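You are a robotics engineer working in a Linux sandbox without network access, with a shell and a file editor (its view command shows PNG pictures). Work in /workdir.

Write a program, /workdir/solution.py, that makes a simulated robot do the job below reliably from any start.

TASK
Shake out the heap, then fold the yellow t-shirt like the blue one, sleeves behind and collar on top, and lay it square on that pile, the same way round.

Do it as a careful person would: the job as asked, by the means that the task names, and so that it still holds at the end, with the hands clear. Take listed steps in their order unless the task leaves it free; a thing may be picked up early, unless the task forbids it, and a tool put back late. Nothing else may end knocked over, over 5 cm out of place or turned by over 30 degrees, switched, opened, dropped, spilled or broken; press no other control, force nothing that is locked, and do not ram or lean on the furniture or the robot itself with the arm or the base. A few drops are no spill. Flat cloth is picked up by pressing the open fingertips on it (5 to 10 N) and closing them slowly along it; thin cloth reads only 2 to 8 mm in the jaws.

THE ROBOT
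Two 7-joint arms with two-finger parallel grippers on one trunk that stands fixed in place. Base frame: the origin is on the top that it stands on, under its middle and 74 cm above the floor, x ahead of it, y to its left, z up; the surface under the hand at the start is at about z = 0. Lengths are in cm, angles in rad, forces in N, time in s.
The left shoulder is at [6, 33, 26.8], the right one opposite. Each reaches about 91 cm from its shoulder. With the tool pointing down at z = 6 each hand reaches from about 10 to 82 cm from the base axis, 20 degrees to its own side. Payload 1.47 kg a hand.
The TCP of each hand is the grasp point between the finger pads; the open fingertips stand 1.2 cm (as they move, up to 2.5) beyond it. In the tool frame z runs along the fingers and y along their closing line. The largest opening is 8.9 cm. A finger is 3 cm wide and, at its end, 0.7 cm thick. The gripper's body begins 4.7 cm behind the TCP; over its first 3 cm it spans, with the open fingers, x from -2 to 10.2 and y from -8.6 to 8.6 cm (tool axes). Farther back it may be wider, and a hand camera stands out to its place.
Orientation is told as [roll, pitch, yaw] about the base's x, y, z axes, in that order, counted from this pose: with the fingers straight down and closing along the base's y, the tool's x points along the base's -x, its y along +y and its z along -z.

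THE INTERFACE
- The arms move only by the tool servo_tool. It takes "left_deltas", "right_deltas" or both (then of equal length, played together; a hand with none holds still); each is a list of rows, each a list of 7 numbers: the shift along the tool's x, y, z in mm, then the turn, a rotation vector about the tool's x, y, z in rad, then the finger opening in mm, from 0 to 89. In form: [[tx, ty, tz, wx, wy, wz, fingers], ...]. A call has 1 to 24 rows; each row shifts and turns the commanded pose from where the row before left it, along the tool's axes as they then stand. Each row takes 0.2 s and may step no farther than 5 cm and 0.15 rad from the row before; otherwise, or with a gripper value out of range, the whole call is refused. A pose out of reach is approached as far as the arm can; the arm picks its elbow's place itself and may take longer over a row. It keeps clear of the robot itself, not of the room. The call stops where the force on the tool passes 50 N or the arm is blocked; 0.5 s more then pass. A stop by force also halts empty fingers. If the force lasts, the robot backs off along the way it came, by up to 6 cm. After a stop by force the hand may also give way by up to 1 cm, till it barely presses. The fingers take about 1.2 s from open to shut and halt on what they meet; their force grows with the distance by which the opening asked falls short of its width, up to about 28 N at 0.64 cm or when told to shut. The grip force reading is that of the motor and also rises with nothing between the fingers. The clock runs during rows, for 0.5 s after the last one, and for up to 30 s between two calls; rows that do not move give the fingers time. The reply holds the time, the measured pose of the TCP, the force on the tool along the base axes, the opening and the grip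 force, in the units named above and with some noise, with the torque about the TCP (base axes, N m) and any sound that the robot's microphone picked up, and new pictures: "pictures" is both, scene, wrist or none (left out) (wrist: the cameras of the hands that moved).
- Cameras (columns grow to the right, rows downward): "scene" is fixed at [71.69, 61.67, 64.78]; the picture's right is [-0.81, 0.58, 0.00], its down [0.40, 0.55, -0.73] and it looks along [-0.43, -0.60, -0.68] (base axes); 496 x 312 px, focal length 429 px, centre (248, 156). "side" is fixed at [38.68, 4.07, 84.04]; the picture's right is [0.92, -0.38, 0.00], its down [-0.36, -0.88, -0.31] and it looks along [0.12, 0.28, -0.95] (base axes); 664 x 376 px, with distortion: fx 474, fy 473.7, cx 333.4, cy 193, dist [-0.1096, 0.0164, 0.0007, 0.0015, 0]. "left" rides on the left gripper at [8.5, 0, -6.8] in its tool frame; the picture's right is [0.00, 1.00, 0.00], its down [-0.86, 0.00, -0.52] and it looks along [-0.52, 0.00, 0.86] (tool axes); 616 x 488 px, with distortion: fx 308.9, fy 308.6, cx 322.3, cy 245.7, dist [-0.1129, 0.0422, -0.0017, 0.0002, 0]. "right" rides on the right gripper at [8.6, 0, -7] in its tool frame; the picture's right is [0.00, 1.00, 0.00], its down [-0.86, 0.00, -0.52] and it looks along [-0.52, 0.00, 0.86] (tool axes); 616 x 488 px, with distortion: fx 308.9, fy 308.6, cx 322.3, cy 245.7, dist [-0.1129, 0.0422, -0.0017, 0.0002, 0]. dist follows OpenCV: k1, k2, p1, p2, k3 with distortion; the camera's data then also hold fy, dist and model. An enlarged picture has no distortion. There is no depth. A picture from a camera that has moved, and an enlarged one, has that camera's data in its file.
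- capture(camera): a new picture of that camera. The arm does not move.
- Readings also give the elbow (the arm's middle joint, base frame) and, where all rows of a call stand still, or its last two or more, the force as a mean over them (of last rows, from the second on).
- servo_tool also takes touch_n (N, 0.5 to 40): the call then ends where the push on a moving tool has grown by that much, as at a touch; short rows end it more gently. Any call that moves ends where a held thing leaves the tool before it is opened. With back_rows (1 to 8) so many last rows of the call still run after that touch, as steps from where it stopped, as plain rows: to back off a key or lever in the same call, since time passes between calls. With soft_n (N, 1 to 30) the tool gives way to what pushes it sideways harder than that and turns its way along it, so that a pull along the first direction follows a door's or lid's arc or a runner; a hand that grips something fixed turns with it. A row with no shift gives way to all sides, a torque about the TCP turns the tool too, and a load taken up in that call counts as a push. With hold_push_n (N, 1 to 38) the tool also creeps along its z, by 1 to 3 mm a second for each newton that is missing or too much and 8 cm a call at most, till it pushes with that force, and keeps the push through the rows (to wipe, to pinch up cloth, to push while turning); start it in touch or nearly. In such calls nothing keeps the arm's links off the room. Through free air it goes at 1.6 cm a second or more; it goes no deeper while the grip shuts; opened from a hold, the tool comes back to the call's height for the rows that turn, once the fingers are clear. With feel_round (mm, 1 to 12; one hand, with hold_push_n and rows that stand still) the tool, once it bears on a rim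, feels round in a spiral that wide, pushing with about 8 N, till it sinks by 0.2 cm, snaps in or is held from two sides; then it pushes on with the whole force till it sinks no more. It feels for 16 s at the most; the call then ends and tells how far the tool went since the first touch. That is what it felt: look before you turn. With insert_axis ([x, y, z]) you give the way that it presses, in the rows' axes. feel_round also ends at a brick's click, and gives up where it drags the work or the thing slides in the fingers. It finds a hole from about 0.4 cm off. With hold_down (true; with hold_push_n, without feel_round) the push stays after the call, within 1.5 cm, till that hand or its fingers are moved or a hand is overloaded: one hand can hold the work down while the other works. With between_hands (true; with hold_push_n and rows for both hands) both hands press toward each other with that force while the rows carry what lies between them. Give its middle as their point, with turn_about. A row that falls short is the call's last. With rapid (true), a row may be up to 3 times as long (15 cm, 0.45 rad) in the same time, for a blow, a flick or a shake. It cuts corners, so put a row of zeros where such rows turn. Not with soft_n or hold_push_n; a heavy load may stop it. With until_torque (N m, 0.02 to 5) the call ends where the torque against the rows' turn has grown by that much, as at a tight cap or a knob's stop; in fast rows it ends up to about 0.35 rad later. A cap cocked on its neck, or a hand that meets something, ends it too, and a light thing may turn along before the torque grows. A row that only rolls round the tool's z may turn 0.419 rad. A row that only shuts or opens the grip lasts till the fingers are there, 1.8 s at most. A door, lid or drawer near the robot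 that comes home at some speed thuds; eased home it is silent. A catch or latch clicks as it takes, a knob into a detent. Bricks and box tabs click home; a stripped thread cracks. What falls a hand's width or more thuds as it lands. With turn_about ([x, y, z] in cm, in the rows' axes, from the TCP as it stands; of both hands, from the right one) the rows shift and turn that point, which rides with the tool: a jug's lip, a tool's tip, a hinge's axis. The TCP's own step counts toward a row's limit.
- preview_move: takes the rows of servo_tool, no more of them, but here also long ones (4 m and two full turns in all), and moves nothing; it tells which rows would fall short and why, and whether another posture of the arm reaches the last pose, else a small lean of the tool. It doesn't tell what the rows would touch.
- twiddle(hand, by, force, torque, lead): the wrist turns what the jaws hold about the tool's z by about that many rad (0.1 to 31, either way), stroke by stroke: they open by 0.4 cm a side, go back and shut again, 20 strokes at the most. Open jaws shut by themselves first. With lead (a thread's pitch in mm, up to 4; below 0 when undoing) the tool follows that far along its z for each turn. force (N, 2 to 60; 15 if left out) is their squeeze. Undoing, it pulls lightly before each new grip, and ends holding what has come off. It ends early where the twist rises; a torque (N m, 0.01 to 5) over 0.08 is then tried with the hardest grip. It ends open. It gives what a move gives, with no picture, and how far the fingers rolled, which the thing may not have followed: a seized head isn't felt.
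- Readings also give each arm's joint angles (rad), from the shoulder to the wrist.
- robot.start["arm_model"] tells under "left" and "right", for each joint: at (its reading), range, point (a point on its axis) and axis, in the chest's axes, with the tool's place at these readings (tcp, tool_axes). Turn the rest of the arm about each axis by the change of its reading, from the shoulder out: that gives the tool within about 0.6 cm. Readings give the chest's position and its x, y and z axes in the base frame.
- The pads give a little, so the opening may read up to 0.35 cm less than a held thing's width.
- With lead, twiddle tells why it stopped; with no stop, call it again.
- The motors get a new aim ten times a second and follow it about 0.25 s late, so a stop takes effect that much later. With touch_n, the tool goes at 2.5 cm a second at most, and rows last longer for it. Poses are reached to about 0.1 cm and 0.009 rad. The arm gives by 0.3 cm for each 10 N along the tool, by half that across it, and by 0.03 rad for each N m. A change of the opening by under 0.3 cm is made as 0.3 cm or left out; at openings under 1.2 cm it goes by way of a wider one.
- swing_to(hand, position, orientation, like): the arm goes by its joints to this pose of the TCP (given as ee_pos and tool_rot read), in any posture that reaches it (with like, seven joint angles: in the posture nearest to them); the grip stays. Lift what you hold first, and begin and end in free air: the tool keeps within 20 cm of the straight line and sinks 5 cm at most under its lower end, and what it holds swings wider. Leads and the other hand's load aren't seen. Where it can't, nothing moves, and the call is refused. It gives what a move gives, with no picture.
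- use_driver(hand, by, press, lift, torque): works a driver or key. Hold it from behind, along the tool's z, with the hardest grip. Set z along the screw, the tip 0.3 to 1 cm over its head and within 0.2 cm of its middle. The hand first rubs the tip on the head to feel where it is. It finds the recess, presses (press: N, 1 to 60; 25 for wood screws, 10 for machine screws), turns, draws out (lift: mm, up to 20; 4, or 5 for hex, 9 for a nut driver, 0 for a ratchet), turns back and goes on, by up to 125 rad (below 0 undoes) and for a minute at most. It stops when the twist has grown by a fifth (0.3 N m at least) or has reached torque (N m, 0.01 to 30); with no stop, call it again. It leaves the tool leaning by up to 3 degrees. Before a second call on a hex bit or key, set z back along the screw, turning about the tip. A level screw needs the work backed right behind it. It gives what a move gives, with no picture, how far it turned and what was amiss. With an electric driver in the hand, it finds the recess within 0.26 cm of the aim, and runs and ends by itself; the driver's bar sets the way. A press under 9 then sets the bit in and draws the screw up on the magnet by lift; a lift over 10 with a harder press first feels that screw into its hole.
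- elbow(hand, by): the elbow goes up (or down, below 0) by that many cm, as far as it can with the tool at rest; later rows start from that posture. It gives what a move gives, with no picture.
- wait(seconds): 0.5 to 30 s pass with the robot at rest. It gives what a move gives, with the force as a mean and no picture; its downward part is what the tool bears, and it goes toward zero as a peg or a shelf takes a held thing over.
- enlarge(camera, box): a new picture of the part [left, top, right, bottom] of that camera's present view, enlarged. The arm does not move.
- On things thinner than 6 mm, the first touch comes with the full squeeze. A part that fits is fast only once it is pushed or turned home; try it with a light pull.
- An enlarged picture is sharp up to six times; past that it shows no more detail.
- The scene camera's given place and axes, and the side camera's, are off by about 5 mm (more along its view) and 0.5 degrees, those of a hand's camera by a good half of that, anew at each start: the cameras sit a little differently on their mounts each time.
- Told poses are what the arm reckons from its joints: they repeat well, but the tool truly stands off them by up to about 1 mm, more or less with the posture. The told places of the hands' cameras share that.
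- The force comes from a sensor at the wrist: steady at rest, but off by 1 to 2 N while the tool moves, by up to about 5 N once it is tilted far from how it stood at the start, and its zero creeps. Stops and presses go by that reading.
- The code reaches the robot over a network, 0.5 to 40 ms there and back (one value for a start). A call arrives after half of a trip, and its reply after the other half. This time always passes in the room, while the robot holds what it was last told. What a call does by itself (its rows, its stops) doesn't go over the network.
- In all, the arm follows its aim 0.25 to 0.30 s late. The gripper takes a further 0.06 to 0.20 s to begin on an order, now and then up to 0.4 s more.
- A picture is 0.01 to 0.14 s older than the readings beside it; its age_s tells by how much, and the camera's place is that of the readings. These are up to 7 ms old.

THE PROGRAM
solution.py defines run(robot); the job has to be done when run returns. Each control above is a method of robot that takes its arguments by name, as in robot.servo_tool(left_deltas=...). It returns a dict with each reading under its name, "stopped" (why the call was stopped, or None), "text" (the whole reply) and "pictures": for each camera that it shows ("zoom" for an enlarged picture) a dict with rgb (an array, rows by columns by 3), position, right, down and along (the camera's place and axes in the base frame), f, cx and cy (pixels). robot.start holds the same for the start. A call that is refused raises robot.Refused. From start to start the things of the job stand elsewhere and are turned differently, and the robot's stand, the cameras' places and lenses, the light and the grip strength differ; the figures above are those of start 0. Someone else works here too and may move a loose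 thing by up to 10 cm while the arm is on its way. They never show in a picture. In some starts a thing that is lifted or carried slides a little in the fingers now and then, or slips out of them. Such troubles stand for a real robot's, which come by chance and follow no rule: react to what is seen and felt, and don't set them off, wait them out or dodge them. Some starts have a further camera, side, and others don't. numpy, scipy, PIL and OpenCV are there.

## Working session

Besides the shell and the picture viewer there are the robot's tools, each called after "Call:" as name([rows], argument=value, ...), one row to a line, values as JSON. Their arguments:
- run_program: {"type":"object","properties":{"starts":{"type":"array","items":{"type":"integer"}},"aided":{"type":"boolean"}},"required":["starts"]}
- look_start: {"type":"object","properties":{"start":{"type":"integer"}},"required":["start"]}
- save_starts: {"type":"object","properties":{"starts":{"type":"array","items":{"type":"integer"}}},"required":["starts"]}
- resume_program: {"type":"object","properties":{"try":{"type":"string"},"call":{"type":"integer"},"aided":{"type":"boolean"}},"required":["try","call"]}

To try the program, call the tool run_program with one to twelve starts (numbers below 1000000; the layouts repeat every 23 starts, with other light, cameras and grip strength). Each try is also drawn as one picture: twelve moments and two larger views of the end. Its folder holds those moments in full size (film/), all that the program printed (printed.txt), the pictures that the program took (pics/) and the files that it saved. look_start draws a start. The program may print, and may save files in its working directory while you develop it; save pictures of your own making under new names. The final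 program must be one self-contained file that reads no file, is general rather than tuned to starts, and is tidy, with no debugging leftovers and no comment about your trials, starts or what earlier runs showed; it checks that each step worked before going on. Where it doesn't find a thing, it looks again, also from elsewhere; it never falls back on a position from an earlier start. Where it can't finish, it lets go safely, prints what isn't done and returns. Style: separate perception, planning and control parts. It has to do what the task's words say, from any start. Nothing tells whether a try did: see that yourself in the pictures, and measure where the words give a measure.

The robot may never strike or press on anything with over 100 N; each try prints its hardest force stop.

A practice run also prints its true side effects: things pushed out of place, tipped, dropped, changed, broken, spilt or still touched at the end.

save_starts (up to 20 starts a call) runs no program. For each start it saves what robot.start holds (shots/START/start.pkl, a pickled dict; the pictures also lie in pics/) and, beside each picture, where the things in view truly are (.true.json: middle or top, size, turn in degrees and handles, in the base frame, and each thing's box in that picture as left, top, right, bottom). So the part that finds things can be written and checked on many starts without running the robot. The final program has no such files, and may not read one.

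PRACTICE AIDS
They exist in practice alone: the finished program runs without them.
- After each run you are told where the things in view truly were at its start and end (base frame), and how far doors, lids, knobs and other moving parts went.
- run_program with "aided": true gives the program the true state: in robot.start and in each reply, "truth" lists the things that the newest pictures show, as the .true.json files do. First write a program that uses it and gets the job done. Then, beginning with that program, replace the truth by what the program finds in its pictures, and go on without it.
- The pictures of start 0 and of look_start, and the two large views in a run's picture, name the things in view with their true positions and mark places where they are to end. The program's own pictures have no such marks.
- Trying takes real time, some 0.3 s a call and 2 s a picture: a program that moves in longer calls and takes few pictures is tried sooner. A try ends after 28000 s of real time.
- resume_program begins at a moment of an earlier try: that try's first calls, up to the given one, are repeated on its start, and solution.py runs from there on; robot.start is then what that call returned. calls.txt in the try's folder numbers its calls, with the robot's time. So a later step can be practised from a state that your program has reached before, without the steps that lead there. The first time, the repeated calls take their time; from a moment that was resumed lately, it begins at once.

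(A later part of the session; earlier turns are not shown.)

View /workdir/view/a.png

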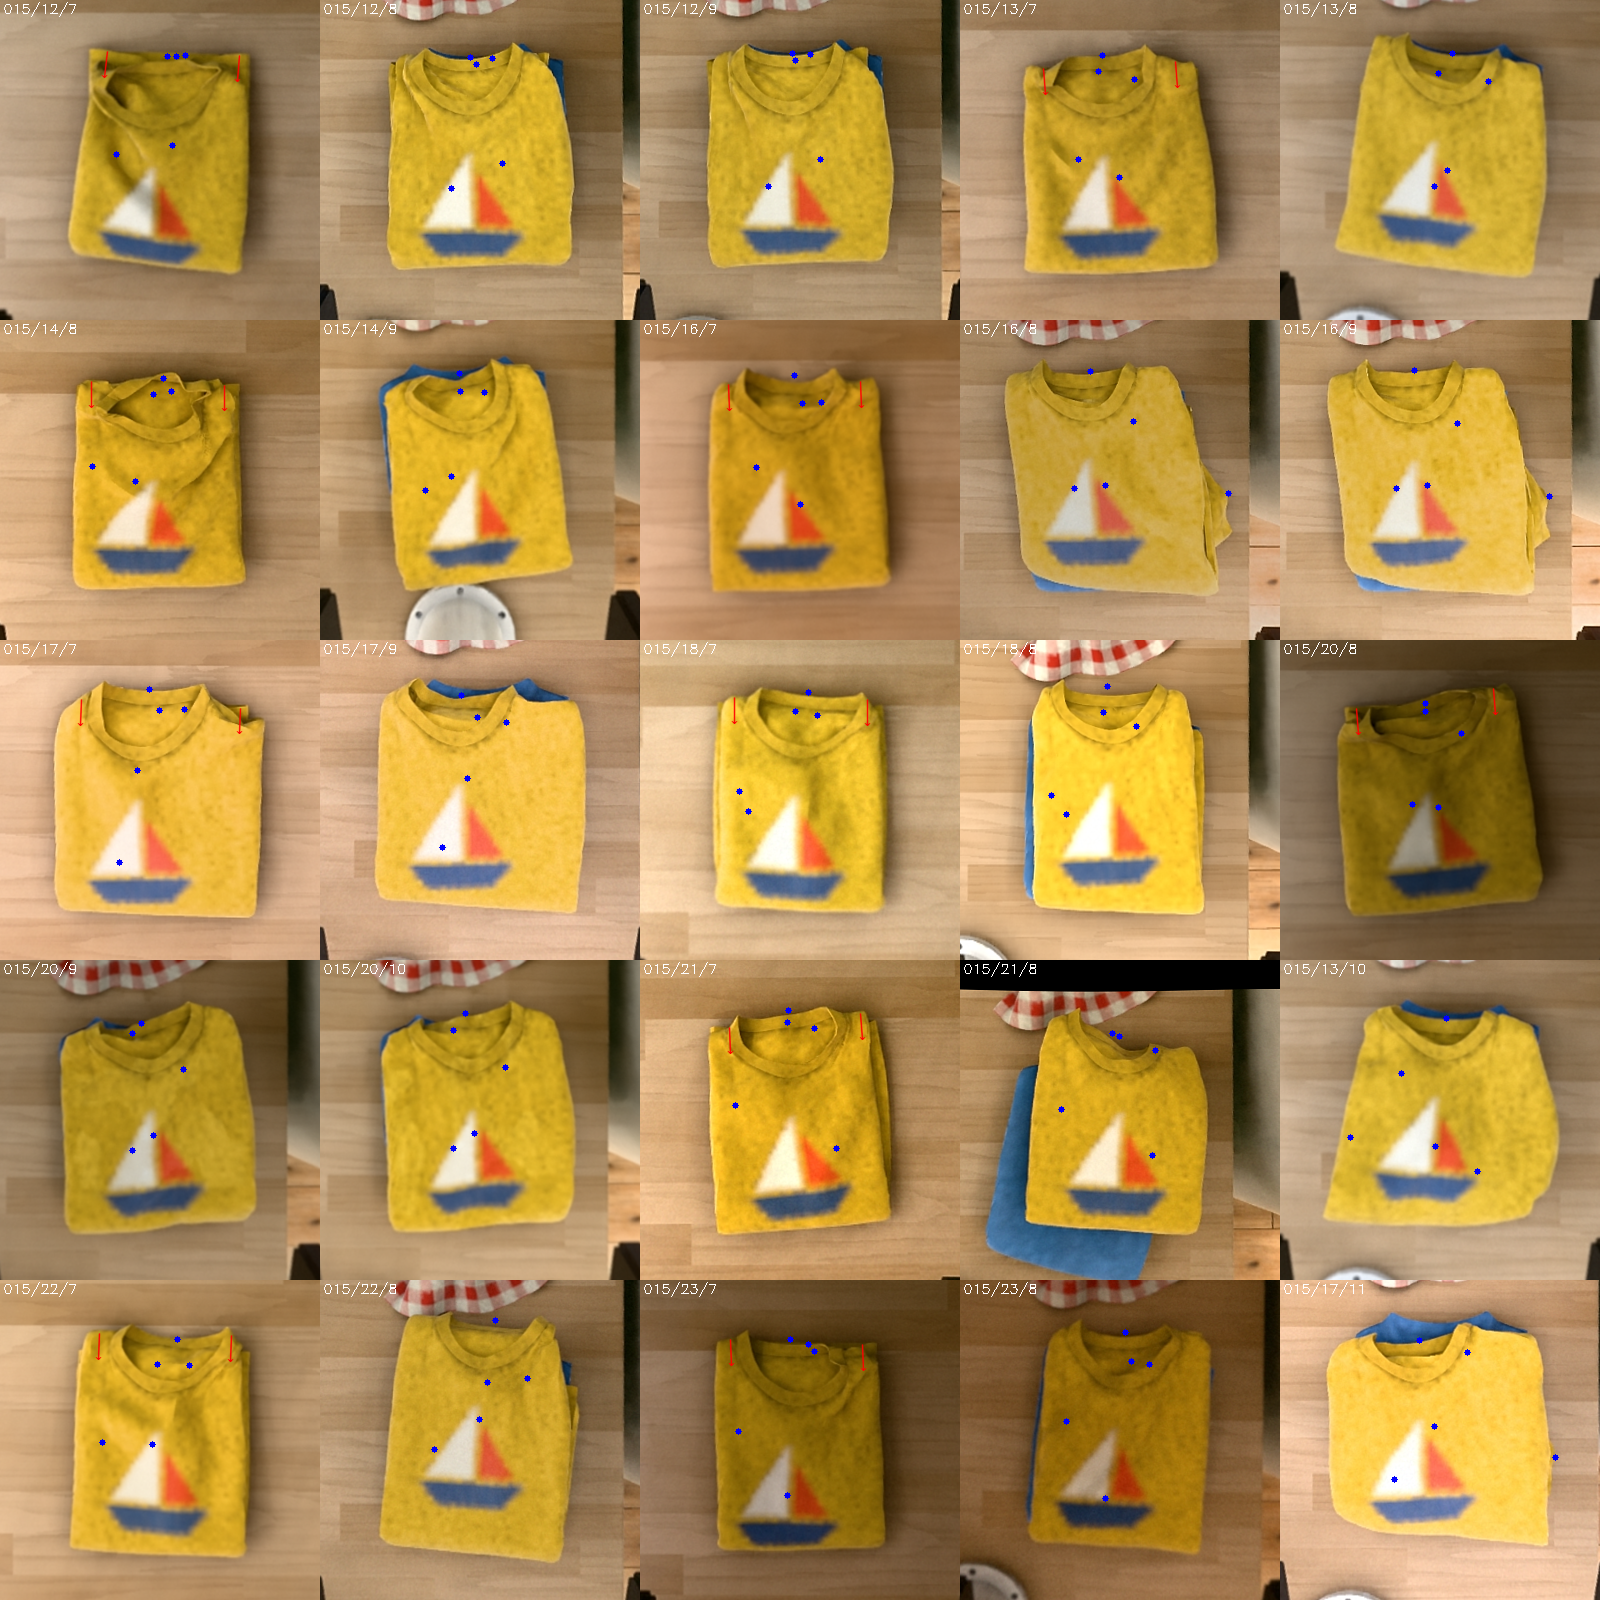

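```bash
cd /workdir; f() { sed -e 's/F [^ ]* //g' -e 's/ t=[^ ]* w=[^ ]*//' -e 's/out of reach, approached as far as the arm can//' | cut -c1-215; }; sed -n '/== lay_on_pile 0.0/,/^final/p' runs/015_start21/log.txt | f | grep -v "pic\|look"; echo; for s in 12 13 14 16 17 18 20 22 23; do echo $s $(sed -n '/== lay_on_pile 0.0/,/^final/p' runs/015_start$s/log.txt | grep -A2 hold_push | grep -o " w [0-9.]* g [0-9]*" | tr -d '\n') "|" $(sed -n '/== lay_on_pile 0.0/,/^final/p' runs/015_start$s/log.txt | grep  hold_push | grep -o " q [^ ]*"); done; echo; sed -n '/== turn_round/,$p' runs/015_start19/log.txt | f;  sed -n '/== turn_round/,$p' runs/015_start15/log.txt | f; grep -B2 -A2 "would meet" runs/015_start22/log.txt | f
```

```text
== lay_on_pile 0.0 0.0
#76 servo 10  l p 42.8,0.9,26.9 w 8.88 g 0 q 0.1,-0.1,0.7,2.1,-0.1,1.0,0.8 | r p 31.0,-37.9,28.2 w 8.88 g 0 q -0.3,-0.8,0.1,2.5,0.1,1.4,-0.3 
#77 elbow 0 {'hand': 'left', 'by': 30.0} l p 42.8,0.9,26.9 w 8.88 g 0 q 0.1,-0.1,0.7,2.1,-0.1,1.0,0.8 
     ! left hand : row 1
== carry
== pinch left [56.45, 6.75] [-1.0, -0.05] facing -1.52
== pinch right [57.8, -6.0] [-1.0, -0.05] facing -1.52
#79 servo 23  l p 55.2,7.4,3.3 w 5.78 g 0 q 0.1,0.5,0.3,2.0,0.2,0.5,-1.3 | r p 56.2,-6.1,3.0 w 6.60 g 0 q -0.2,0.8,0.8,1.8,-0.7,0.8,2.4 
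#80 servo 7 {'hold_push_n': 7.0} l p 52.6,7.0,3.4 w 0.73 g 19 q 0.1,0.5,0.3,2.1,0.3,0.4,-1.3 | r p 53.1,-6.1,3.3 w 0.76 g 24 q -0.3,0.7,0.8,1.9,-0.7,0.8,2.5 
#81 servo 24  l p 30.9,-32.8,26.2 w 0.63 g 17 q 0.6,0.6,0.6,1.4,0.2,0.8,-0.7 | r p 28.9,-46.2,26.4 w 0.73 g 22 q -2.1,1.1,2.3,2.4,-0.7,2.0,2.2 
#82 servo 7  l p 19.8,-39.3,26.6 w 0.63 g 17 q 0.9,0.9,0.7,1.0,0.2,1.1,-0.6 | r p 16.0,-52.2,26.4 w 0.73 g 23 q -2.4,1.1,2.3,2.4,-0.7,2.3,2.0 
     ! left hand : row 7 (row 7: the arm would meet the other arm; short by 0.8 cm and 0.035 rad)
#83 servo 14  l p 32.9,-42.7,8.4 w 0.63 g 16 q 1.0,1.2,0.4,0.8,-0.1,0.7,-0.7 | r p 29.7,-55.5,8.3 w 0.69 g 22 q -2.4,1.3,1.8,2.7,-1.5,1.6,2.2 
#84 servo 1  l p 32.9,-42.7,8.3 w 1.85 g 0 q 1.0,1.2,0.4,0.8,-0.1,0.7,-0.7 | r p 29.8,-55.6,8.3 w 1.88 g 0 q -2.4,1.3,1.8,2.7,-1.5,1.6,2.2 
#85 servo 8  l p 38.0,-43.6,15.3 w 3.43 g 0 q 0.9,1.1,0.4,0.9,-0.1,0.6,-0.7 | r p 35.1,-56.8,15.0 w 3.40 g 0 q -2.2,1.3,1.9,2.5,-1.4,1.7,2.2 
#86 servo 24  l p 31.5,35.7,27.5 w 8.88 g 0 q 0.1,-0.8,-0.2,2.6,-0.1,1.4,0.0 | r p 24.2,-45.2,28.1 w 8.88 g 0 q -2.2,1.8,2.6,2.6,-0.8,2.1,0.6 
#87 servo 1  l p 31.0,38.0,28.2 w 8.88 g 0 q 0.1,-0.8,-0.2,2.5,-0.2,1.4,-0.0 | r p 22.6,-48.7,29.1 w 8.88 g 0 q -2.3,1.8,2.6,2.6,-0.8,2.0,0.4 
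#88 elbow 0 {'hand': 'right', 'by': 30.0} r p 22.7,-48.7,29.1 w 8.88 g 0 q -3.1,1.4,2.6,2.7,-0.5,1.5,-0.2 
     ! right hand : row 1
final laid [4.9, -2.08] 0.21 19.2 16.52 oh 1.78 mis 7.6 collar -0.2 ['something sticks out'] [29.7, -52.3, 5.2] 8.5

12 w 0.68 g 20 w 0.57 g 19 w 0.61 g 19 w 0.49 g 28 w 0.61 g 18 w 0.49 g 28 | q 0.4,0.5,0.1,2.0,0.5,0.6,-1.6 q -0.2,0.7,0.8,1.9,-0.6,0.7,2.5
13 w 0.72 g 20 w 0.76 g 11 w 0.56 g 19 w 0.68 g 19 w 0.52 g 18 | q 0.4,0.5,-0.0,2.0,0.5,0.5,-1.5 q -0.2,0.8,0.8,1.8,-0.7,0.8,2.4
14 w 0.49 g 28 w 0.57 g 21 w 0.49 g 28 w 0.49 g 28 w 0.46 g 28 w 0.49 g 28 | q 0.3,0.5,0.0,2.1,0.5,0.6,-1.7 q 0.1,0.7,0.6,1.7,-0.5,0.8,2.4
16 w 0.72 g 22 w 0.72 g 22 w 0.68 g 24 w 0.64 g 20 w 0.68 g 23 w 0.64 g 19 | q 0.4,0.5,0.1,2.0,0.5,0.5,-1.5 q -1.9,-0.8,2.3,1.9,0.8,0.9,1.5
17 w 0.37 g 24 w 0.60 g 19 w 1.56 g 0 w 1.77 g 0 w 3.36 g 0 w 3.36 g 0 w 0.71 g 13 w 1.31 g 4 w 0.55 g 28 w 0.64 g 15 w 0.53 g 28 w 0.60 g 14 | q 0.1,0.5,0.3,2.0,0.2,0.5,-1.4 q -0.3,0.7,0.8,1.9,-0.6,0.8,2.5 q 0.1,0.5,0.4,2.0,0.2,0.5,-1.4 q -0.2,0.6,0.7,1.9,-0.5,0.7,2.4
18 w 0.67 g 17 w 0.80 g 20 w 0.64 g 16 w 0.67 g 17 w 0.61 g 15 w 0.64 g 16 | q 0.2,0.5,0.3,2.0,0.3,0.5,-1.4 q 0.2,0.5,0.3,2.0,-0.2,0.7,2.2
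20 w 0.64 g 21 w 0.60 g 17 w 0.60 g 20 w 0.48 g 28 w 0.60 g 20 w 0.48 g 28 | q 0.3,0.5,0.1,2.0,0.5,0.5,-1.5 q -2.0,-0.8,2.3,1.8,0.8,0.9,1.4
22 w 0.72 g 22 w 0.56 g 20 w 0.68 g 21 w 0.56 g 19 w 0.64 g 20 w 0.52 g 20 | q 0.4,0.6,-0.0,1.9,0.5,0.6,-1.6 q 0.1,0.7,0.4,1.8,-0.3,0.7,2.3
23 w 0.61 g 22 w 0.80 g 25 w 0.58 g 21 w 0.70 g 23 w 0.58 g 20 w 0.70 g 23 | q 0.4,0.5,0.1,2.0,0.5,0.5,-1.5 q -1.9,-0.7,2.3,1.9,0.8,0.9,1.5

== turn_round
== pinch left [59.6, 13.38] [-1.0, 0.03] facing 4.69
== pinch right [58.8, -13.83] [-1.0, 0.03] facing 1.54
#35 servo 24  l p 59.5,13.3,3.0 w 4.33 g 0 q 1.0,0.8,-0.8,1.8,0.7,0.9,-1.7 | r p 58.6,-13.8,2.9 w 4.33 g 0 q 0.5,0.6,-0.2,1.9,0.1,0.7,-1.3 
#36 servo 1  l p 59.5,13.3,2.7 w 4.35 g 0 q 1.0,0.8,-0.8,1.8,0.7,0.9,-1.7 | r p 58.7,-13.8,2.6 w 4.35 g 0 q 0.5,0.6,-0.2,1.9,0.1,0.7,-1.3 
#37 servo 7 {'hold_push_n': 7.0} l p 57.5,13.4,2.7 w 0.36 g 5 q 1.1,0.7,-0.8,1.9,0.7,0.8,-1.7 | r p 56.7,-13.7,2.7 w 0.41 g 19 q 0.5,0.5,-0.2,1.9,0.1,0.7,-1.3 
#38 servo 3  l p 57.5,13.4,2.8 w 0.28 g 22 q 1.1,0.7,-0.8,1.9,0.7,0.8,-1.7 
#39 servo 18  l p 51.5,-10.0,2.8 w 0.28 g 22 q 1.1,0.8,-0.5,1.5,0.4,0.9,-2.6 | r p 25.2,-9.8,3.0 w 0.36 g 22 q 0.9,-0.1,0.0,2.9,0.0,0.4,0.9 
#40 servo 1  l p 51.4,-10.2,2.8 w 1.48 g 0 q 1.1,0.8,-0.5,1.5,0.4,0.9,-2.6 | r p 25.2,-9.8,3.1 w 1.53 g 0 q 0.9,-0.1,0.0,2.9,0.0,0.4,0.9 
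#41 servo 6  l p 51.5,-13.4,9.6 w 3.36 g 0 q 1.1,0.8,-0.5,1.3,0.4,1.1,-2.5 | r p 25.1,-13.3,9.7 w 3.36 g 0 q 0.8,-0.5,-0.0,2.9,-0.0,0.7,0.8 
#42 servo 24  l p 35.7,18.7,20.7 w 8.88 g 0 q 1.2,-0.6,-0.7,2.5,-0.4,1.1,0.7 | r p 34.6,-19.8,20.7 w 8.88 g 0 q 0.7,-0.5,-0.2,2.6,-0.1,1.1,0.6 
#43 servo 9  l p 34.3,-0.2,44.9 w 8.88 g 0 q 1.3,-0.2,-0.3,1.7,-0.3,1.5,1.0 | r p 31.0,-38.0,28.2 w 8.88 g 0 q 0.4,-0.9,-0.4,2.5,-0.3,1.5,0.2 
#44 elbow 0 {'hand': 'right', 'by': 30.0} r p 31.0,-38.0,28.2 w 8.88 g 0 q 0.2,-0.8,-0.3,2.5,-0.2,1.4,0.1 
     ! right hand : row 1
#45 pic left [[54.0, -9.9, 1.3], [23.7, -12.4, 1.4], [24.5, -24.7, 1.0], [28.7, 12.6, 2.2]] [18.9, -0.5, 0.4] 0.58
== look 4 top 3.5 area 869.32 print 0.0 w 32.88 l 31.03 m 2.71 rise [-0.52, 0.86] hem [38.84, -15.67]
== spread_by_hem
== pinch left [24.89, -25.6] [0.0, 1.0] facing 0.0
== pinch right [52.11, -10.5] [0.0, 1.0] facing 3.14
#46 servo 24  l p 26.3,-18.0,24.4 w 4.33 g 0 q 1.4,0.2,-0.3,1.7,0.0,1.1,1.2 | r p 43.7,-18.0,22.4 w 4.24 g 0 q 1.3,-0.4,-0.8,2.3,-0.3,1.0,-2.6 
#47 servo 11  l p 26.9,-17.5,23.6 w 4.33 g 0 q 1.4,0.2,-0.2,1.8,0.0,1.1,1.2 | r p 43.9,-17.7,21.8 w 4.24 g 0 q 1.3,-0.4,-0.8,2.3,-0.3,1.0,-2.6 STOP stopped in row 3 (left hand): the force on the tool passed its limi
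     ! stops so far: 1, the hardest at 66 N
== trouble in spread_by_hem stopped in row 3 (left hand): the force on the tool passed its limit at 66 N (the readings are from after the stop) (hand on the other arm); the commanded pose is now the measured one
== trouble in turn_round stopped in row 3 (left hand): the force on the tool passed its limit at 66 N (the readings are from after the stop) (hand on the other arm); the commanded pose is now the measured one
TROUBLE stopped in row 3 (left hand): the force on the tool passed its limit at 66 N (the readings are from after the stop) (hand on the other arm); the commanded pose is now the measured one
== turn_round
== pinch left [58.0, 12.5] [-1.0, 0.01] facing 1.56
== pinch right [57.7, -13.91] [-1.0, 0.01] facing 4.7
#39 servo 23  l p 58.0,12.5,2.7 w 4.27 g 0 q 0.8,0.6,-0.4,1.9,0.4,0.7,1.7 | r p 57.6,-13.8,2.7 w 4.25 g 1 q 0.2,0.6,0.2,1.9,-0.2,0.7,2.1 
#40 servo 7 {'hold_push_n': 7.0} l p 56.0,12.5,2.7 w 0.36 g 6 q 0.8,0.6,-0.4,2.0,0.3,0.7,1.7 | r p 55.7,-13.8,2.7 w 0.36 g 10 q 0.2,0.5,0.2,2.0,-0.2,0.6,2.1 
#41 servo 3  l p 56.1,12.6,2.7 w 0.29 g 28 q 0.8,0.6,-0.4,2.0,0.3,0.7,1.7 | r p 55.7,-13.8,2.7 w 0.31 g 28 q 0.2,0.5,0.2,2.0,-0.2,0.6,2.1 
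== trouble in turn_round a place is out of reach
TROUBLE a place is out of reach
#47 servo 3  l p 57.2,-13.8,2.8 w 0.24 g 28 q 0.9,1.0,-0.3,1.1,0.3,1.0,0.6 | r p 29.1,-20.9,2.7 w 0.28 g 28 q 0.3,-0.2,0.2,3.0,0.2,0.4,0.4 
#48 servo 16  l p 57.4,-4.2,6.3 w 0.24 g 28 q 0.9,0.8,-0.4,1.5,0.3,1.0,0.4 | r p 29.5,0.7,11.4 w 0.28 g 28 q 0.4,-0.0,0.6,2.4,0.0,0.7,1.0 
     ! right hand : row 12 (row 12: the arm would meet the other arm; short by 1.8 cm and 0.0 rad)
#49 servo 5  l p 57.5,-2.9,3.9 w 0.24 g 28 q 0.8,0.8,-0.2,1.5,0.2,0.9,0.4 | r p 29.8,6.4,3.9 w 0.28 g 28 q 0.5,0.3,0.5,2.3,-0.3,0.6,1.3 
#50 servo 1  l p 57.5,-2.9,3.9 w 1.44 g 0 q 0.8,0.8,-0.2,1.5,0.2,0.9,0.4 | r p 29.7,6.3,3.9 w 1.48 g 0 q 0.5,0.3,0.5,2.3,-0.3,0.6,1.3 
```

```bash
cd /workdir && wc -l src/*.py dev/*.py && cat mk.sh && cat src/00_head.py && cat src/10_perception.py
```

```text
    76 src/00_head.py
   334 src/10_perception.py
   206 src/20_planning.py
   173 src/40_control.py
   101 src/50_skills.py
   444 src/60_job.py
    77 dev/base.py
    18 dev/brief.py
    38 dev/cam.py
    56 dev/dbg.py
    23 dev/dbg2.py
    18 dev/e1.py
    17 dev/e2.py
    35 dev/e3.py
    10 dev/e4.py
    44 dev/e5.py
    18 dev/e6.py
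    37 dev/e7.py
    43 dev/e8.py
    42 dev/e9.py
    94 dev/f1.py
    26 dev/f2.py
     8 dev/info.py
    32 dev/kin.py
    22 dev/lib.py
    63 dev/mid.py
    85 dev/mock.py
    18 dev/mont.py
    15 dev/rows.py
    16 dev/seq.py
    12 dev/sheet.py
    12 dev/show.py
    72 dev/skills.py
    17 dev/skills2.py
     9 dev/t.py
    14 dev/util.py
    22 dev/zoom.py
  2347 total
cd /workdir; cat src/*.py dev/dbg.py $@ > solution.py; python3 -m py_compile solution.py; date
"""Shake out a crumpled t-shirt, fold it like the one on the pile and lay it on that pile.

Lengths are in cm and angles in rad, in the robot's base frame; finger openings are in mm.
"""
import math
from contextlib import suppress
from dataclasses import dataclass, replace

import cv2
import numpy as np
from scipy import ndimage, stats
from scipy.spatial.transform import Rotation

HANDS = ("left", "right")
UP = np.array([0.0, 0.0, 1.0])


class Trouble(Exception):
    """A step did not work."""


class Missed(Trouble):
    """A pinch did not take the cloth, which still lies much as it did."""


# ----------------------------------------------------------------------------- geometry

def unit(v):
    v = np.asarray(v, float)
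    return v / max(np.linalg.norm(v), 1e-9)


def wrap(angle):
    return (angle + math.pi) % (2 * math.pi) - math.pi


def heading(v):
    return math.atan2(v[1], v[0])


def towards(angle):
    return np.array([math.cos(angle), math.sin(angle)])


def left_of(v):
    return np.array([-v[1], v[0]])


def at(xy, z):
    return np.array([xy[0], xy[1], z], float)


def turn(axis, angle):
    return cv2.Rodrigues(unit(axis) * float(angle))[0]


def turn_between(a, b):
    """Rotation vector of the shortest turn from one direction to another."""
    normal = np.cross(a, b)
    return unit(normal) * math.atan2(np.linalg.norm(normal), np.dot(a, b))


def tool_axes(fingers, camera_side):
    """Axes of a tool whose fingers point one way and whose camera stands out to a side."""
    z = unit(fingers)
    x = unit(camera_side - z * np.dot(camera_side, z))
    return np.column_stack([x, np.cross(z, x), z])


def other(hand):
    return "right" if hand == "left" else "left"


def side_of(hand):
    return 1.0 if hand == "left" else -1.0


# ----------------------------------------------------------------------------- perception

CELL = 0.2
MAP_X, MAP_Y = (0.0, 86.0), (-76.0, 60.0)


def project(picture, points):
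    """Pixels at which the points show; far outside the picture for those out of its view."""
    offset = np.asarray(points, float) - picture["position"]
    depth = offset @ np.asarray(picture["along"])
    x = offset @ np.asarray(picture["right"]) / np.maximum(depth, 1e-3)
    y = offset @ np.asarray(picture["down"]) / np.maximum(depth, 1e-3)
    r2 = np.minimum(x * x + y * y, 4.0)
    k1, k2, p1, p2, k3 = picture["dist"] if picture.get("dist") is not None else np.zeros(5)
    gain = 1 + r2 * (k1 + r2 * (k2 + r2 * k3))
    u = picture["cx"] + picture["f"] * (x * gain + 2 * p1 * x * y + p2 * (r2 + 2 * x * x))
    v = picture["cy"] + picture.get("fy", picture["f"]) * (y * gain + p1 * (r2 + 2 * y * y) + 2 * p2 * x * y)
    return np.where((depth > 0.5)[..., None], np.clip(np.stack([u, v], -1), -3e3, 3e3), -3e3)


def fingertip_reach(opening):
    """How far the fingertips stand beyond the TCP at an opening."""
    return math.sqrt(5.5 ** 2 - (opening / 20 - 0.85) ** 2) - 3.0


def hidden_by_gripper(picture, pose):
    """Mask of the pixels that a gripper in this pose covers."""
    half, tip = pose.grip / 20, fingertip_reach(pose.grip)
    parts = [[(x, s * y, z) for x in (-1.8, 1.8) for y, z in outline] for s in (-1, 1) for outline in (
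        ((half - 0.2, tip + 0.2), (half + 1.0, tip + 0.2), (half - 0.2, tip - 4.2), (half + 1.9, tip - 4.2)),
        ((half - 0.2, tip - 3.6), (half + 2.8, tip - 3.6), (0.0, -6.0), (half + 4.2, -5.5)))]
    parts.append([(x, y, z) for x in (-2.6, 2.9) for y in (-6, 6) for z in (-4.5, -6.5)])
    mask = np.zeros(picture["rgb"].shape[:2], np.uint8)
    for part in parts:
        pixels = project(picture, pose.p + np.array(part) @ pose.axes.T)
        pixels = pixels[pixels[:, 0] > -3e3]
        if len(pixels) > 2:
            cv2.fillConvexPoly(mask, cv2.convexHull(pixels.astype(np.int32)), 1)
    return mask > 0


def to_cells(xy):
    xy = np.asarray(xy, float)
    return np.stack([MAP_Y[1] - xy[..., 1], MAP_X[1] - xy[..., 0]], -1) / CELL


def to_table(cells):
    cells = np.asarray(cells, float) * CELL
    return np.stack([MAP_X[1] - cells[..., 1], MAP_Y[1] - cells[..., 0]], -1)


MAP_SHAPE = (round((MAP_X[1] - MAP_X[0]) / CELL), round((MAP_Y[1] - MAP_Y[0]) / CELL))
MAP_POINTS = to_table(np.stack(np.meshgrid(np.arange(MAP_SHAPE[1]), np.arange(MAP_SHAPE[0])), -1))


def disc(radius):
    size = 2 * round(radius / CELL) + 1
    return cv2.getStructuringElement(cv2.MORPH_ELLIPSE, (size, size))


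def grown(mask, by):
    grow = cv2.dilate if by > 0 else cv2.erode
    return grow(mask.astype(np.uint8), disc(abs(by))) > 0


def largest_part(mask):
    count, labels, parts, _ = cv2.connectedComponentsWithStats(mask.astype(np.uint8))
    return labels == 1 + np.argmax(parts[1:, cv2.CC_STAT_AREA]) if count > 1 else np.zeros_like(mask, bool)


def area_of(mask):
    return np.count_nonzero(mask) * CELL ** 2


def local_mean(values, mask, radius):
    weight = cv2.GaussianBlur(mask.astype(np.float32), (0, 0), radius / CELL)
    return cv2.GaussianBlur(np.where(mask, values, 0).astype(np.float32), (0, 0), radius / CELL) / (weight + 1e-6)


class TopView:
    """A picture redrawn as a map of a level plane."""

    def __init__(self, picture, height, gripper=None):
        self.picture, self.height, self.gripper = picture, height, gripper
        points = np.dstack([MAP_POINTS, np.full(MAP_SHAPE, height)])
        pixels = project(picture, points).astype(np.float32)
        free = np.ones(picture["rgb"].shape[:2], bool) if gripper is None else ~hidden_by_gripper(picture, gripper)
        self.rgb = cv2.remap(picture["rgb"].astype(np.float32), pixels, None, cv2.INTER_LINEAR)
        self.seen = cv2.remap(free.astype(np.float32), pixels, None, cv2.INTER_LINEAR) > 0.99
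        self.r, self.g, self.b = np.moveaxis(cv2.GaussianBlur(self.rgb, (0, 0), 0.8) + 6, -1, 0)

    def warmth(self):
        return (self.r - self.g) / (self.r + self.g)

    def yellowness(self):
        score = (self.g - self.b - 1.1 * np.abs(self.r - self.g)) / (self.r + self.g + self.b + 250)
        return np.where(self.seen & ((self.warmth() > 0.012) | (self.r > 245)), score, 0)

    def blueness(self):
        return np.where(self.seen & (self.b > self.g * 1.05) & (self.b > 45), (self.b - self.r) / (self.b + self.r), 0)

    def patch(self, score, floor):
        """The largest patch that stands out in a colour score, bounded half way to what lies next to it."""
        core = largest_part(grown(score > floor, -0.6))
        if area_of(core) < 8:
            return None
        ring = grown(core, 6.0) & ~grown(core, 3.0) & self.seen
        around = np.median(score[ring]) if ring.any() else 0.0
        loose = score > around + 0.28 * (np.percentile(score[core], 60) - around)
        inside = largest_part(grown(loose, -0.6))
        if not inside.any():
            return None
        outside = ~grown(loose, 0.4) & self.seen
        level = (local_mean(score, inside, 1.0) + local_mean(score, outside, 1.0)) / 2
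        return grown(inside, 0.2) | (loose & grown(inside, 1.6) & (score > level))


class Shape:
    """The outline of a piece of cloth on the map."""

    def __init__(self, mask, view):
        self.view = view
        self.mask = ndimage.binary_fill_holes(largest_part(mask))
        contours = cv2.findContours(self.mask.astype(np.uint8), cv2.RETR_EXTERNAL, cv2.CHAIN_APPROX_NONE)[0]
        self.outline = ndimage.gaussian_filter1d(to_table(max(contours, key=len)[:, 0]), 1.0, axis=0, mode="wrap")
        self.points = MAP_POINTS[self.mask]
        self.centre = self.points.mean(axis=0)
        self.area = area_of(self.mask)
        self.cut_off = np.count_nonzero(grown(self.mask, 0.4) & ~view.seen) * CELL / 2 > 2.0

    def inward(self, xy, radius=4.0):
        """The way into the cloth from a point of its outline."""
        return unit(self.points[np.linalg.norm(self.points - xy, axis=1) < radius].mean(axis=0) - xy)

    def filled_angle(self, radius=3.5):
        """For each point of the outline, the angle that the cloth fills round it."""
        kernel = disc(radius).astype(np.float32)
        filled = cv2.filter2D(self.mask.astype(np.float32), -1, kernel / kernel.sum())
        cells = to_cells(self.outline)
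        return 2 * math.pi * ndimage.map_coordinates(filled, [cells[:, 1], cells[:, 0]], order=1)

    def edge_on(self, xy, outward):
        """Where a line leaves the cloth, judged over the width of a finger."""
        offsets = self.points - xy
        near = offsets[np.abs(offsets @ left_of(outward)) < 1.5]
        if len(near) < 20:
            raise Trouble("the cloth is not where its edge was expected")
        return xy + outward * np.median(extents(near @ left_of(outward), near @ outward, 0.3)[2])


@dataclass
class Box:
    """A rectangle on the map; its own x runs along its axis and its own y to the left of that."""
    centre: np.ndarray
    axis: np.ndarray
    length: float
    width: float

    def local(self, points):
        return (points - self.centre) @ np.column_stack([self.axis, left_of(self.axis)])

    def point(self, along, across=0.0):
        return self.centre + self.axis * along + left_of(self.axis) * across

    def corners(self):
        return np.array([self.point(a * self.length / 2, b * self.width / 2) for a in (1, -1) for b in (1, -1)])

    def overhang(self, points):
        return float((np.abs(self.local(points)) - (self.length / 2, self.width / 2)).max())


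def extents(along, across, step=1.0):
    """For each slice along a cloud of points, its place and how far the cloud reaches to either side."""
    index = np.floor((along - along.min()) / step).astype(int)
    used = np.unique(index)
    return (along.min() + (used + 0.5) * step,
            ndimage.minimum(across, index, used), ndimage.maximum(across, index, used))


def fit_box(shape, axis):
    """The rectangle that the straight parts of an outline follow, with its axis near the given one."""
    angle = cv2.minAreaRect(shape.outline.astype(np.float32))[2]
    axis = max((towards(math.radians(angle + 90 * k)) for k in range(4)), key=lambda a: a @ axis)
    for _ in range(2):
        along, across = Box(shape.centre, axis, 0, 0).local(shape.points).T
        places, right, left = extents(along, across)
        slope = stats.theilslopes(((right + left) / 2)[2:-2], places[2:-2])[0]
        axis = unit(axis + left_of(axis) * slope)
    box = Box(shape.centre, axis, 0, 0)
    along, across = box.local(shape.points).T
    _, right, left = extents(along, across)
    _, back, front = extents(across, along)
    right, left = np.median(right), np.median(left)
    back, front = np.percentile(back, 30), np.percentile(front, 70)
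    return Box(box.point((back + front) / 2, (right + left) / 2), axis, front - back, left - right)


def find_shirt(view):
    """The yellow shirt's outline, its print included."""
    yellow = view.patch(view.yellowness(), 0.06)
    if yellow is None:
        return None
    hull = cv2.fillConvexPoly(np.zeros(MAP_SHAPE, np.uint8), cv2.convexHull(cv2.findNonZero(yellow.astype(np.uint8))), 1)
    blue = (view.blueness() > 0.1) & (hull > 0)
    pale = (view.warmth() < 0.045) & (view.b > 0.72 * view.g) & (view.g > np.median(view.g[yellow])) & (hull > 0)
    whole = cv2.morphologyEx((yellow | blue | pale).astype(np.uint8), cv2.MORPH_CLOSE, disc(0.4)) > 0
    shape = Shape(whole, view)
    shape.printed = area_of(grown(shape.mask & ~yellow, -0.4))
    return shape


def find_pile(view):
    blue = view.patch(view.blueness(), 0.2)
    return Shape(blue, view) if blue is not None and area_of(blue) > 120 else None


def height_between(first, second):
    """Height of a flat thing, from where it seems to lie in two views."""
    rays = []
    for shape in (first, second):
        eye = np.asarray(shape.view.picture["position"], float)
        slope = (shape.centre - eye[:2]) / (shape.view.height - eye[2])
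        rays.append((eye[:2] - slope * eye[2], slope))
    gap, closing = rays[0][0] - rays[1][0], rays[0][1] - rays[1][1]
    return float(-(gap @ closing) / (closing @ closing))


def folded_box(shape):
    """The rectangle of a folded shirt, its axis pointing to the collar, which lies darker at one edge."""
    shade = shape.view.rgb.sum(axis=2)
    inner = grown(shape.mask, -1.0)
    creases = np.abs(local_mean(shade, inner, 0.25) - local_mean(shade, inner, 1.2))[inner]

    def collar_at(axis):
        box = fit_box(shape, axis)
        along, across = box.local(MAP_POINTS[inner]).T
        return creases[(along > box.length / 2 - 7) & (np.abs(across) < 4.5)].mean()

    axis = fit_box(shape, towards(0)).axis
    return fit_box(shape, max((axis, left_of(axis), -axis, -left_of(axis)), key=collar_at))


def collar_offset(shape, box):
    """How far to the left of a folded shirt's middle the dark arc of its neckline lies."""
    shade = cv2.GaussianBlur(np.log(shape.view.rgb[..., :2].sum(axis=2) + 10), (0, 0), 0.7)
    low, middle = np.meshgrid(np.arange(-7, -2, CELL) + box.length / 2, np.arange(-5, 5.1, CELL))
    angles = np.linspace(-1.15, 1.15, 25)

    def on_arcs(wide, deep, shift):
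        along = low[..., None] + deep - (deep + shift) * np.cos(angles)
        across = middle[..., None] + (wide + shift) * np.sin(angles)
        cells = to_cells(box.point(along[..., None], across[..., None]))
        return ndimage.map_coordinates(shade, [cells[..., 1], cells[..., 0]], order=1)

    grooves = [(on_arcs(wide, deep, 0.5) + on_arcs(wide, deep, -0.5)) / 2 - on_arcs(wide, deep, 0.0)
               for wide in (4.0, 4.6, 5.2) for deep in (3.5, 4.5, 5.5)]
    return float(middle.flat[np.argmax(np.clip(grooves, -0.02, 0.05).mean(axis=-1).max(axis=0))])


def find_wall(view):
    """How far ahead the wooden top meets the wall, or None if that is not in view."""
    rows = np.flatnonzero((view.seen.sum(axis=1) > 100) & (MAP_POINTS[:, 0, 0] > 45))[::-1]
    warmth = view.warmth()
    profile = np.array([np.median(warmth[row, view.seen[row]]) for row in rows])
    beyond = np.flatnonzero(ndimage.maximum_filter1d(profile, 7) < 0.02) if len(rows) > 20 else []
    return float(MAP_POINTS[rows[beyond[0]], 0, 0]) - 3 * CELL if len(beyond) else None


@dataclass
class Body:
    """The body of a shirt whose hem lies free; it rises from the middle of the hem towards the collar."""
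    hem: np.ndarray
    rise: np.ndarray
    width: float
    length: float
    misfit: float

    def local(self, points):
        return (points - self.hem) @ np.column_stack([self.rise, left_of(self.rise)])

    def point(self, up, across=0.0):
        return self.hem + self.rise * up + left_of(self.rise) * across


def body_along(shape, rise, width):
    """Reads the end of an outline that lies against a direction as a hem with two side seams."""
    up, across = Body(shape.centre, rise, 0, 0, 0).local(shape.points[::3]).T
    lower = up < up.min() + 0.62 * width
    places, right, left = (part[3:-1] for part in extents(up[lower], across[lower]))
    if len(places) < 8:
        return None, 0.0
    middle, span = np.median(left + right) / 2, np.median(left - right)
    central = np.abs(across - middle) < span / 2 - 2
    if span < 10 or np.count_nonzero(central) < 300:
        return None, 0.0
    sideways, hem, top = (part[1:-1] for part in extents(across[central], up[central]))
    misfit = np.std(left) + np.std(right) + np.std(hem) + max(0.0, abs(span - width) - 0.1 * width) / 2
    skew = (np.polyfit(places, (left + right) / 2, 1)[0] - np.polyfit(sideways, hem, 1)[0]) / 2
    origin = shape.centre + rise * np.median(hem) + left_of(rise) * middle
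    return Body(origin, rise, span, np.percentile(top, 80) - np.median(hem), misfit), skew


def find_body(shape, width):
    """The body that fits an outline best, for a shirt of about this width."""
    trials = [body_along(shape, towards(angle), width) for angle in np.arange(0, 2 * math.pi, 0.1)]
    trials = [trial for trial in trials if trial[0]]
    if not trials:
        return None
    body, skew = min(trials, key=lambda trial: trial[0].misfit)
    return body_along(shape, unit(body.rise + left_of(body.rise) * np.clip(skew, -0.1, 0.1)), width)[0] or body


def neck_of(shape, body):
    """The middle of the neckline, which dips between the two points of the collar."""
    up, across = body.local(shape.points).T
    places, _, top = extents(across, up, 0.4)
    high = top > top.max() - 3.5
    places, top = places[high], top[high]
    hull = cv2.convexHull(np.c_[np.r_[places, places[[0, -1]]], top.tolist() + [-99, -99]].astype(np.float32))[:, 0]
    rim = hull[hull[:, 1] > -99]
    rim = rim[np.argsort(rim[:, 0])]
    dip = np.interp(places, *rim.T) - top
    worth = [np.sum(dip[(places > a[0]) & (places < b[0])]) * (abs(b[1] - a[1]) < 0.3 * (b[0] - a[0]))
             for a, b in zip(rim, rim[1:])]
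    first, last = rim[np.argmax(worth):][:2, 0] if worth and max(worth) > 5 else places[[0, -1]]
    return body.point(top.max(), (first + last) / 2)


def reach_of_sleeve(shape, body, side):
    """How far a sleeve stands out from the side seam, and how far above the hem its end lies."""
    up, across = body.local(shape.points).T
    out = np.where(up > 0.5 * body.length, side * across - body.width / 2, -np.inf)
    return out.max(), up[out > out.max() - 2.5].mean()
```

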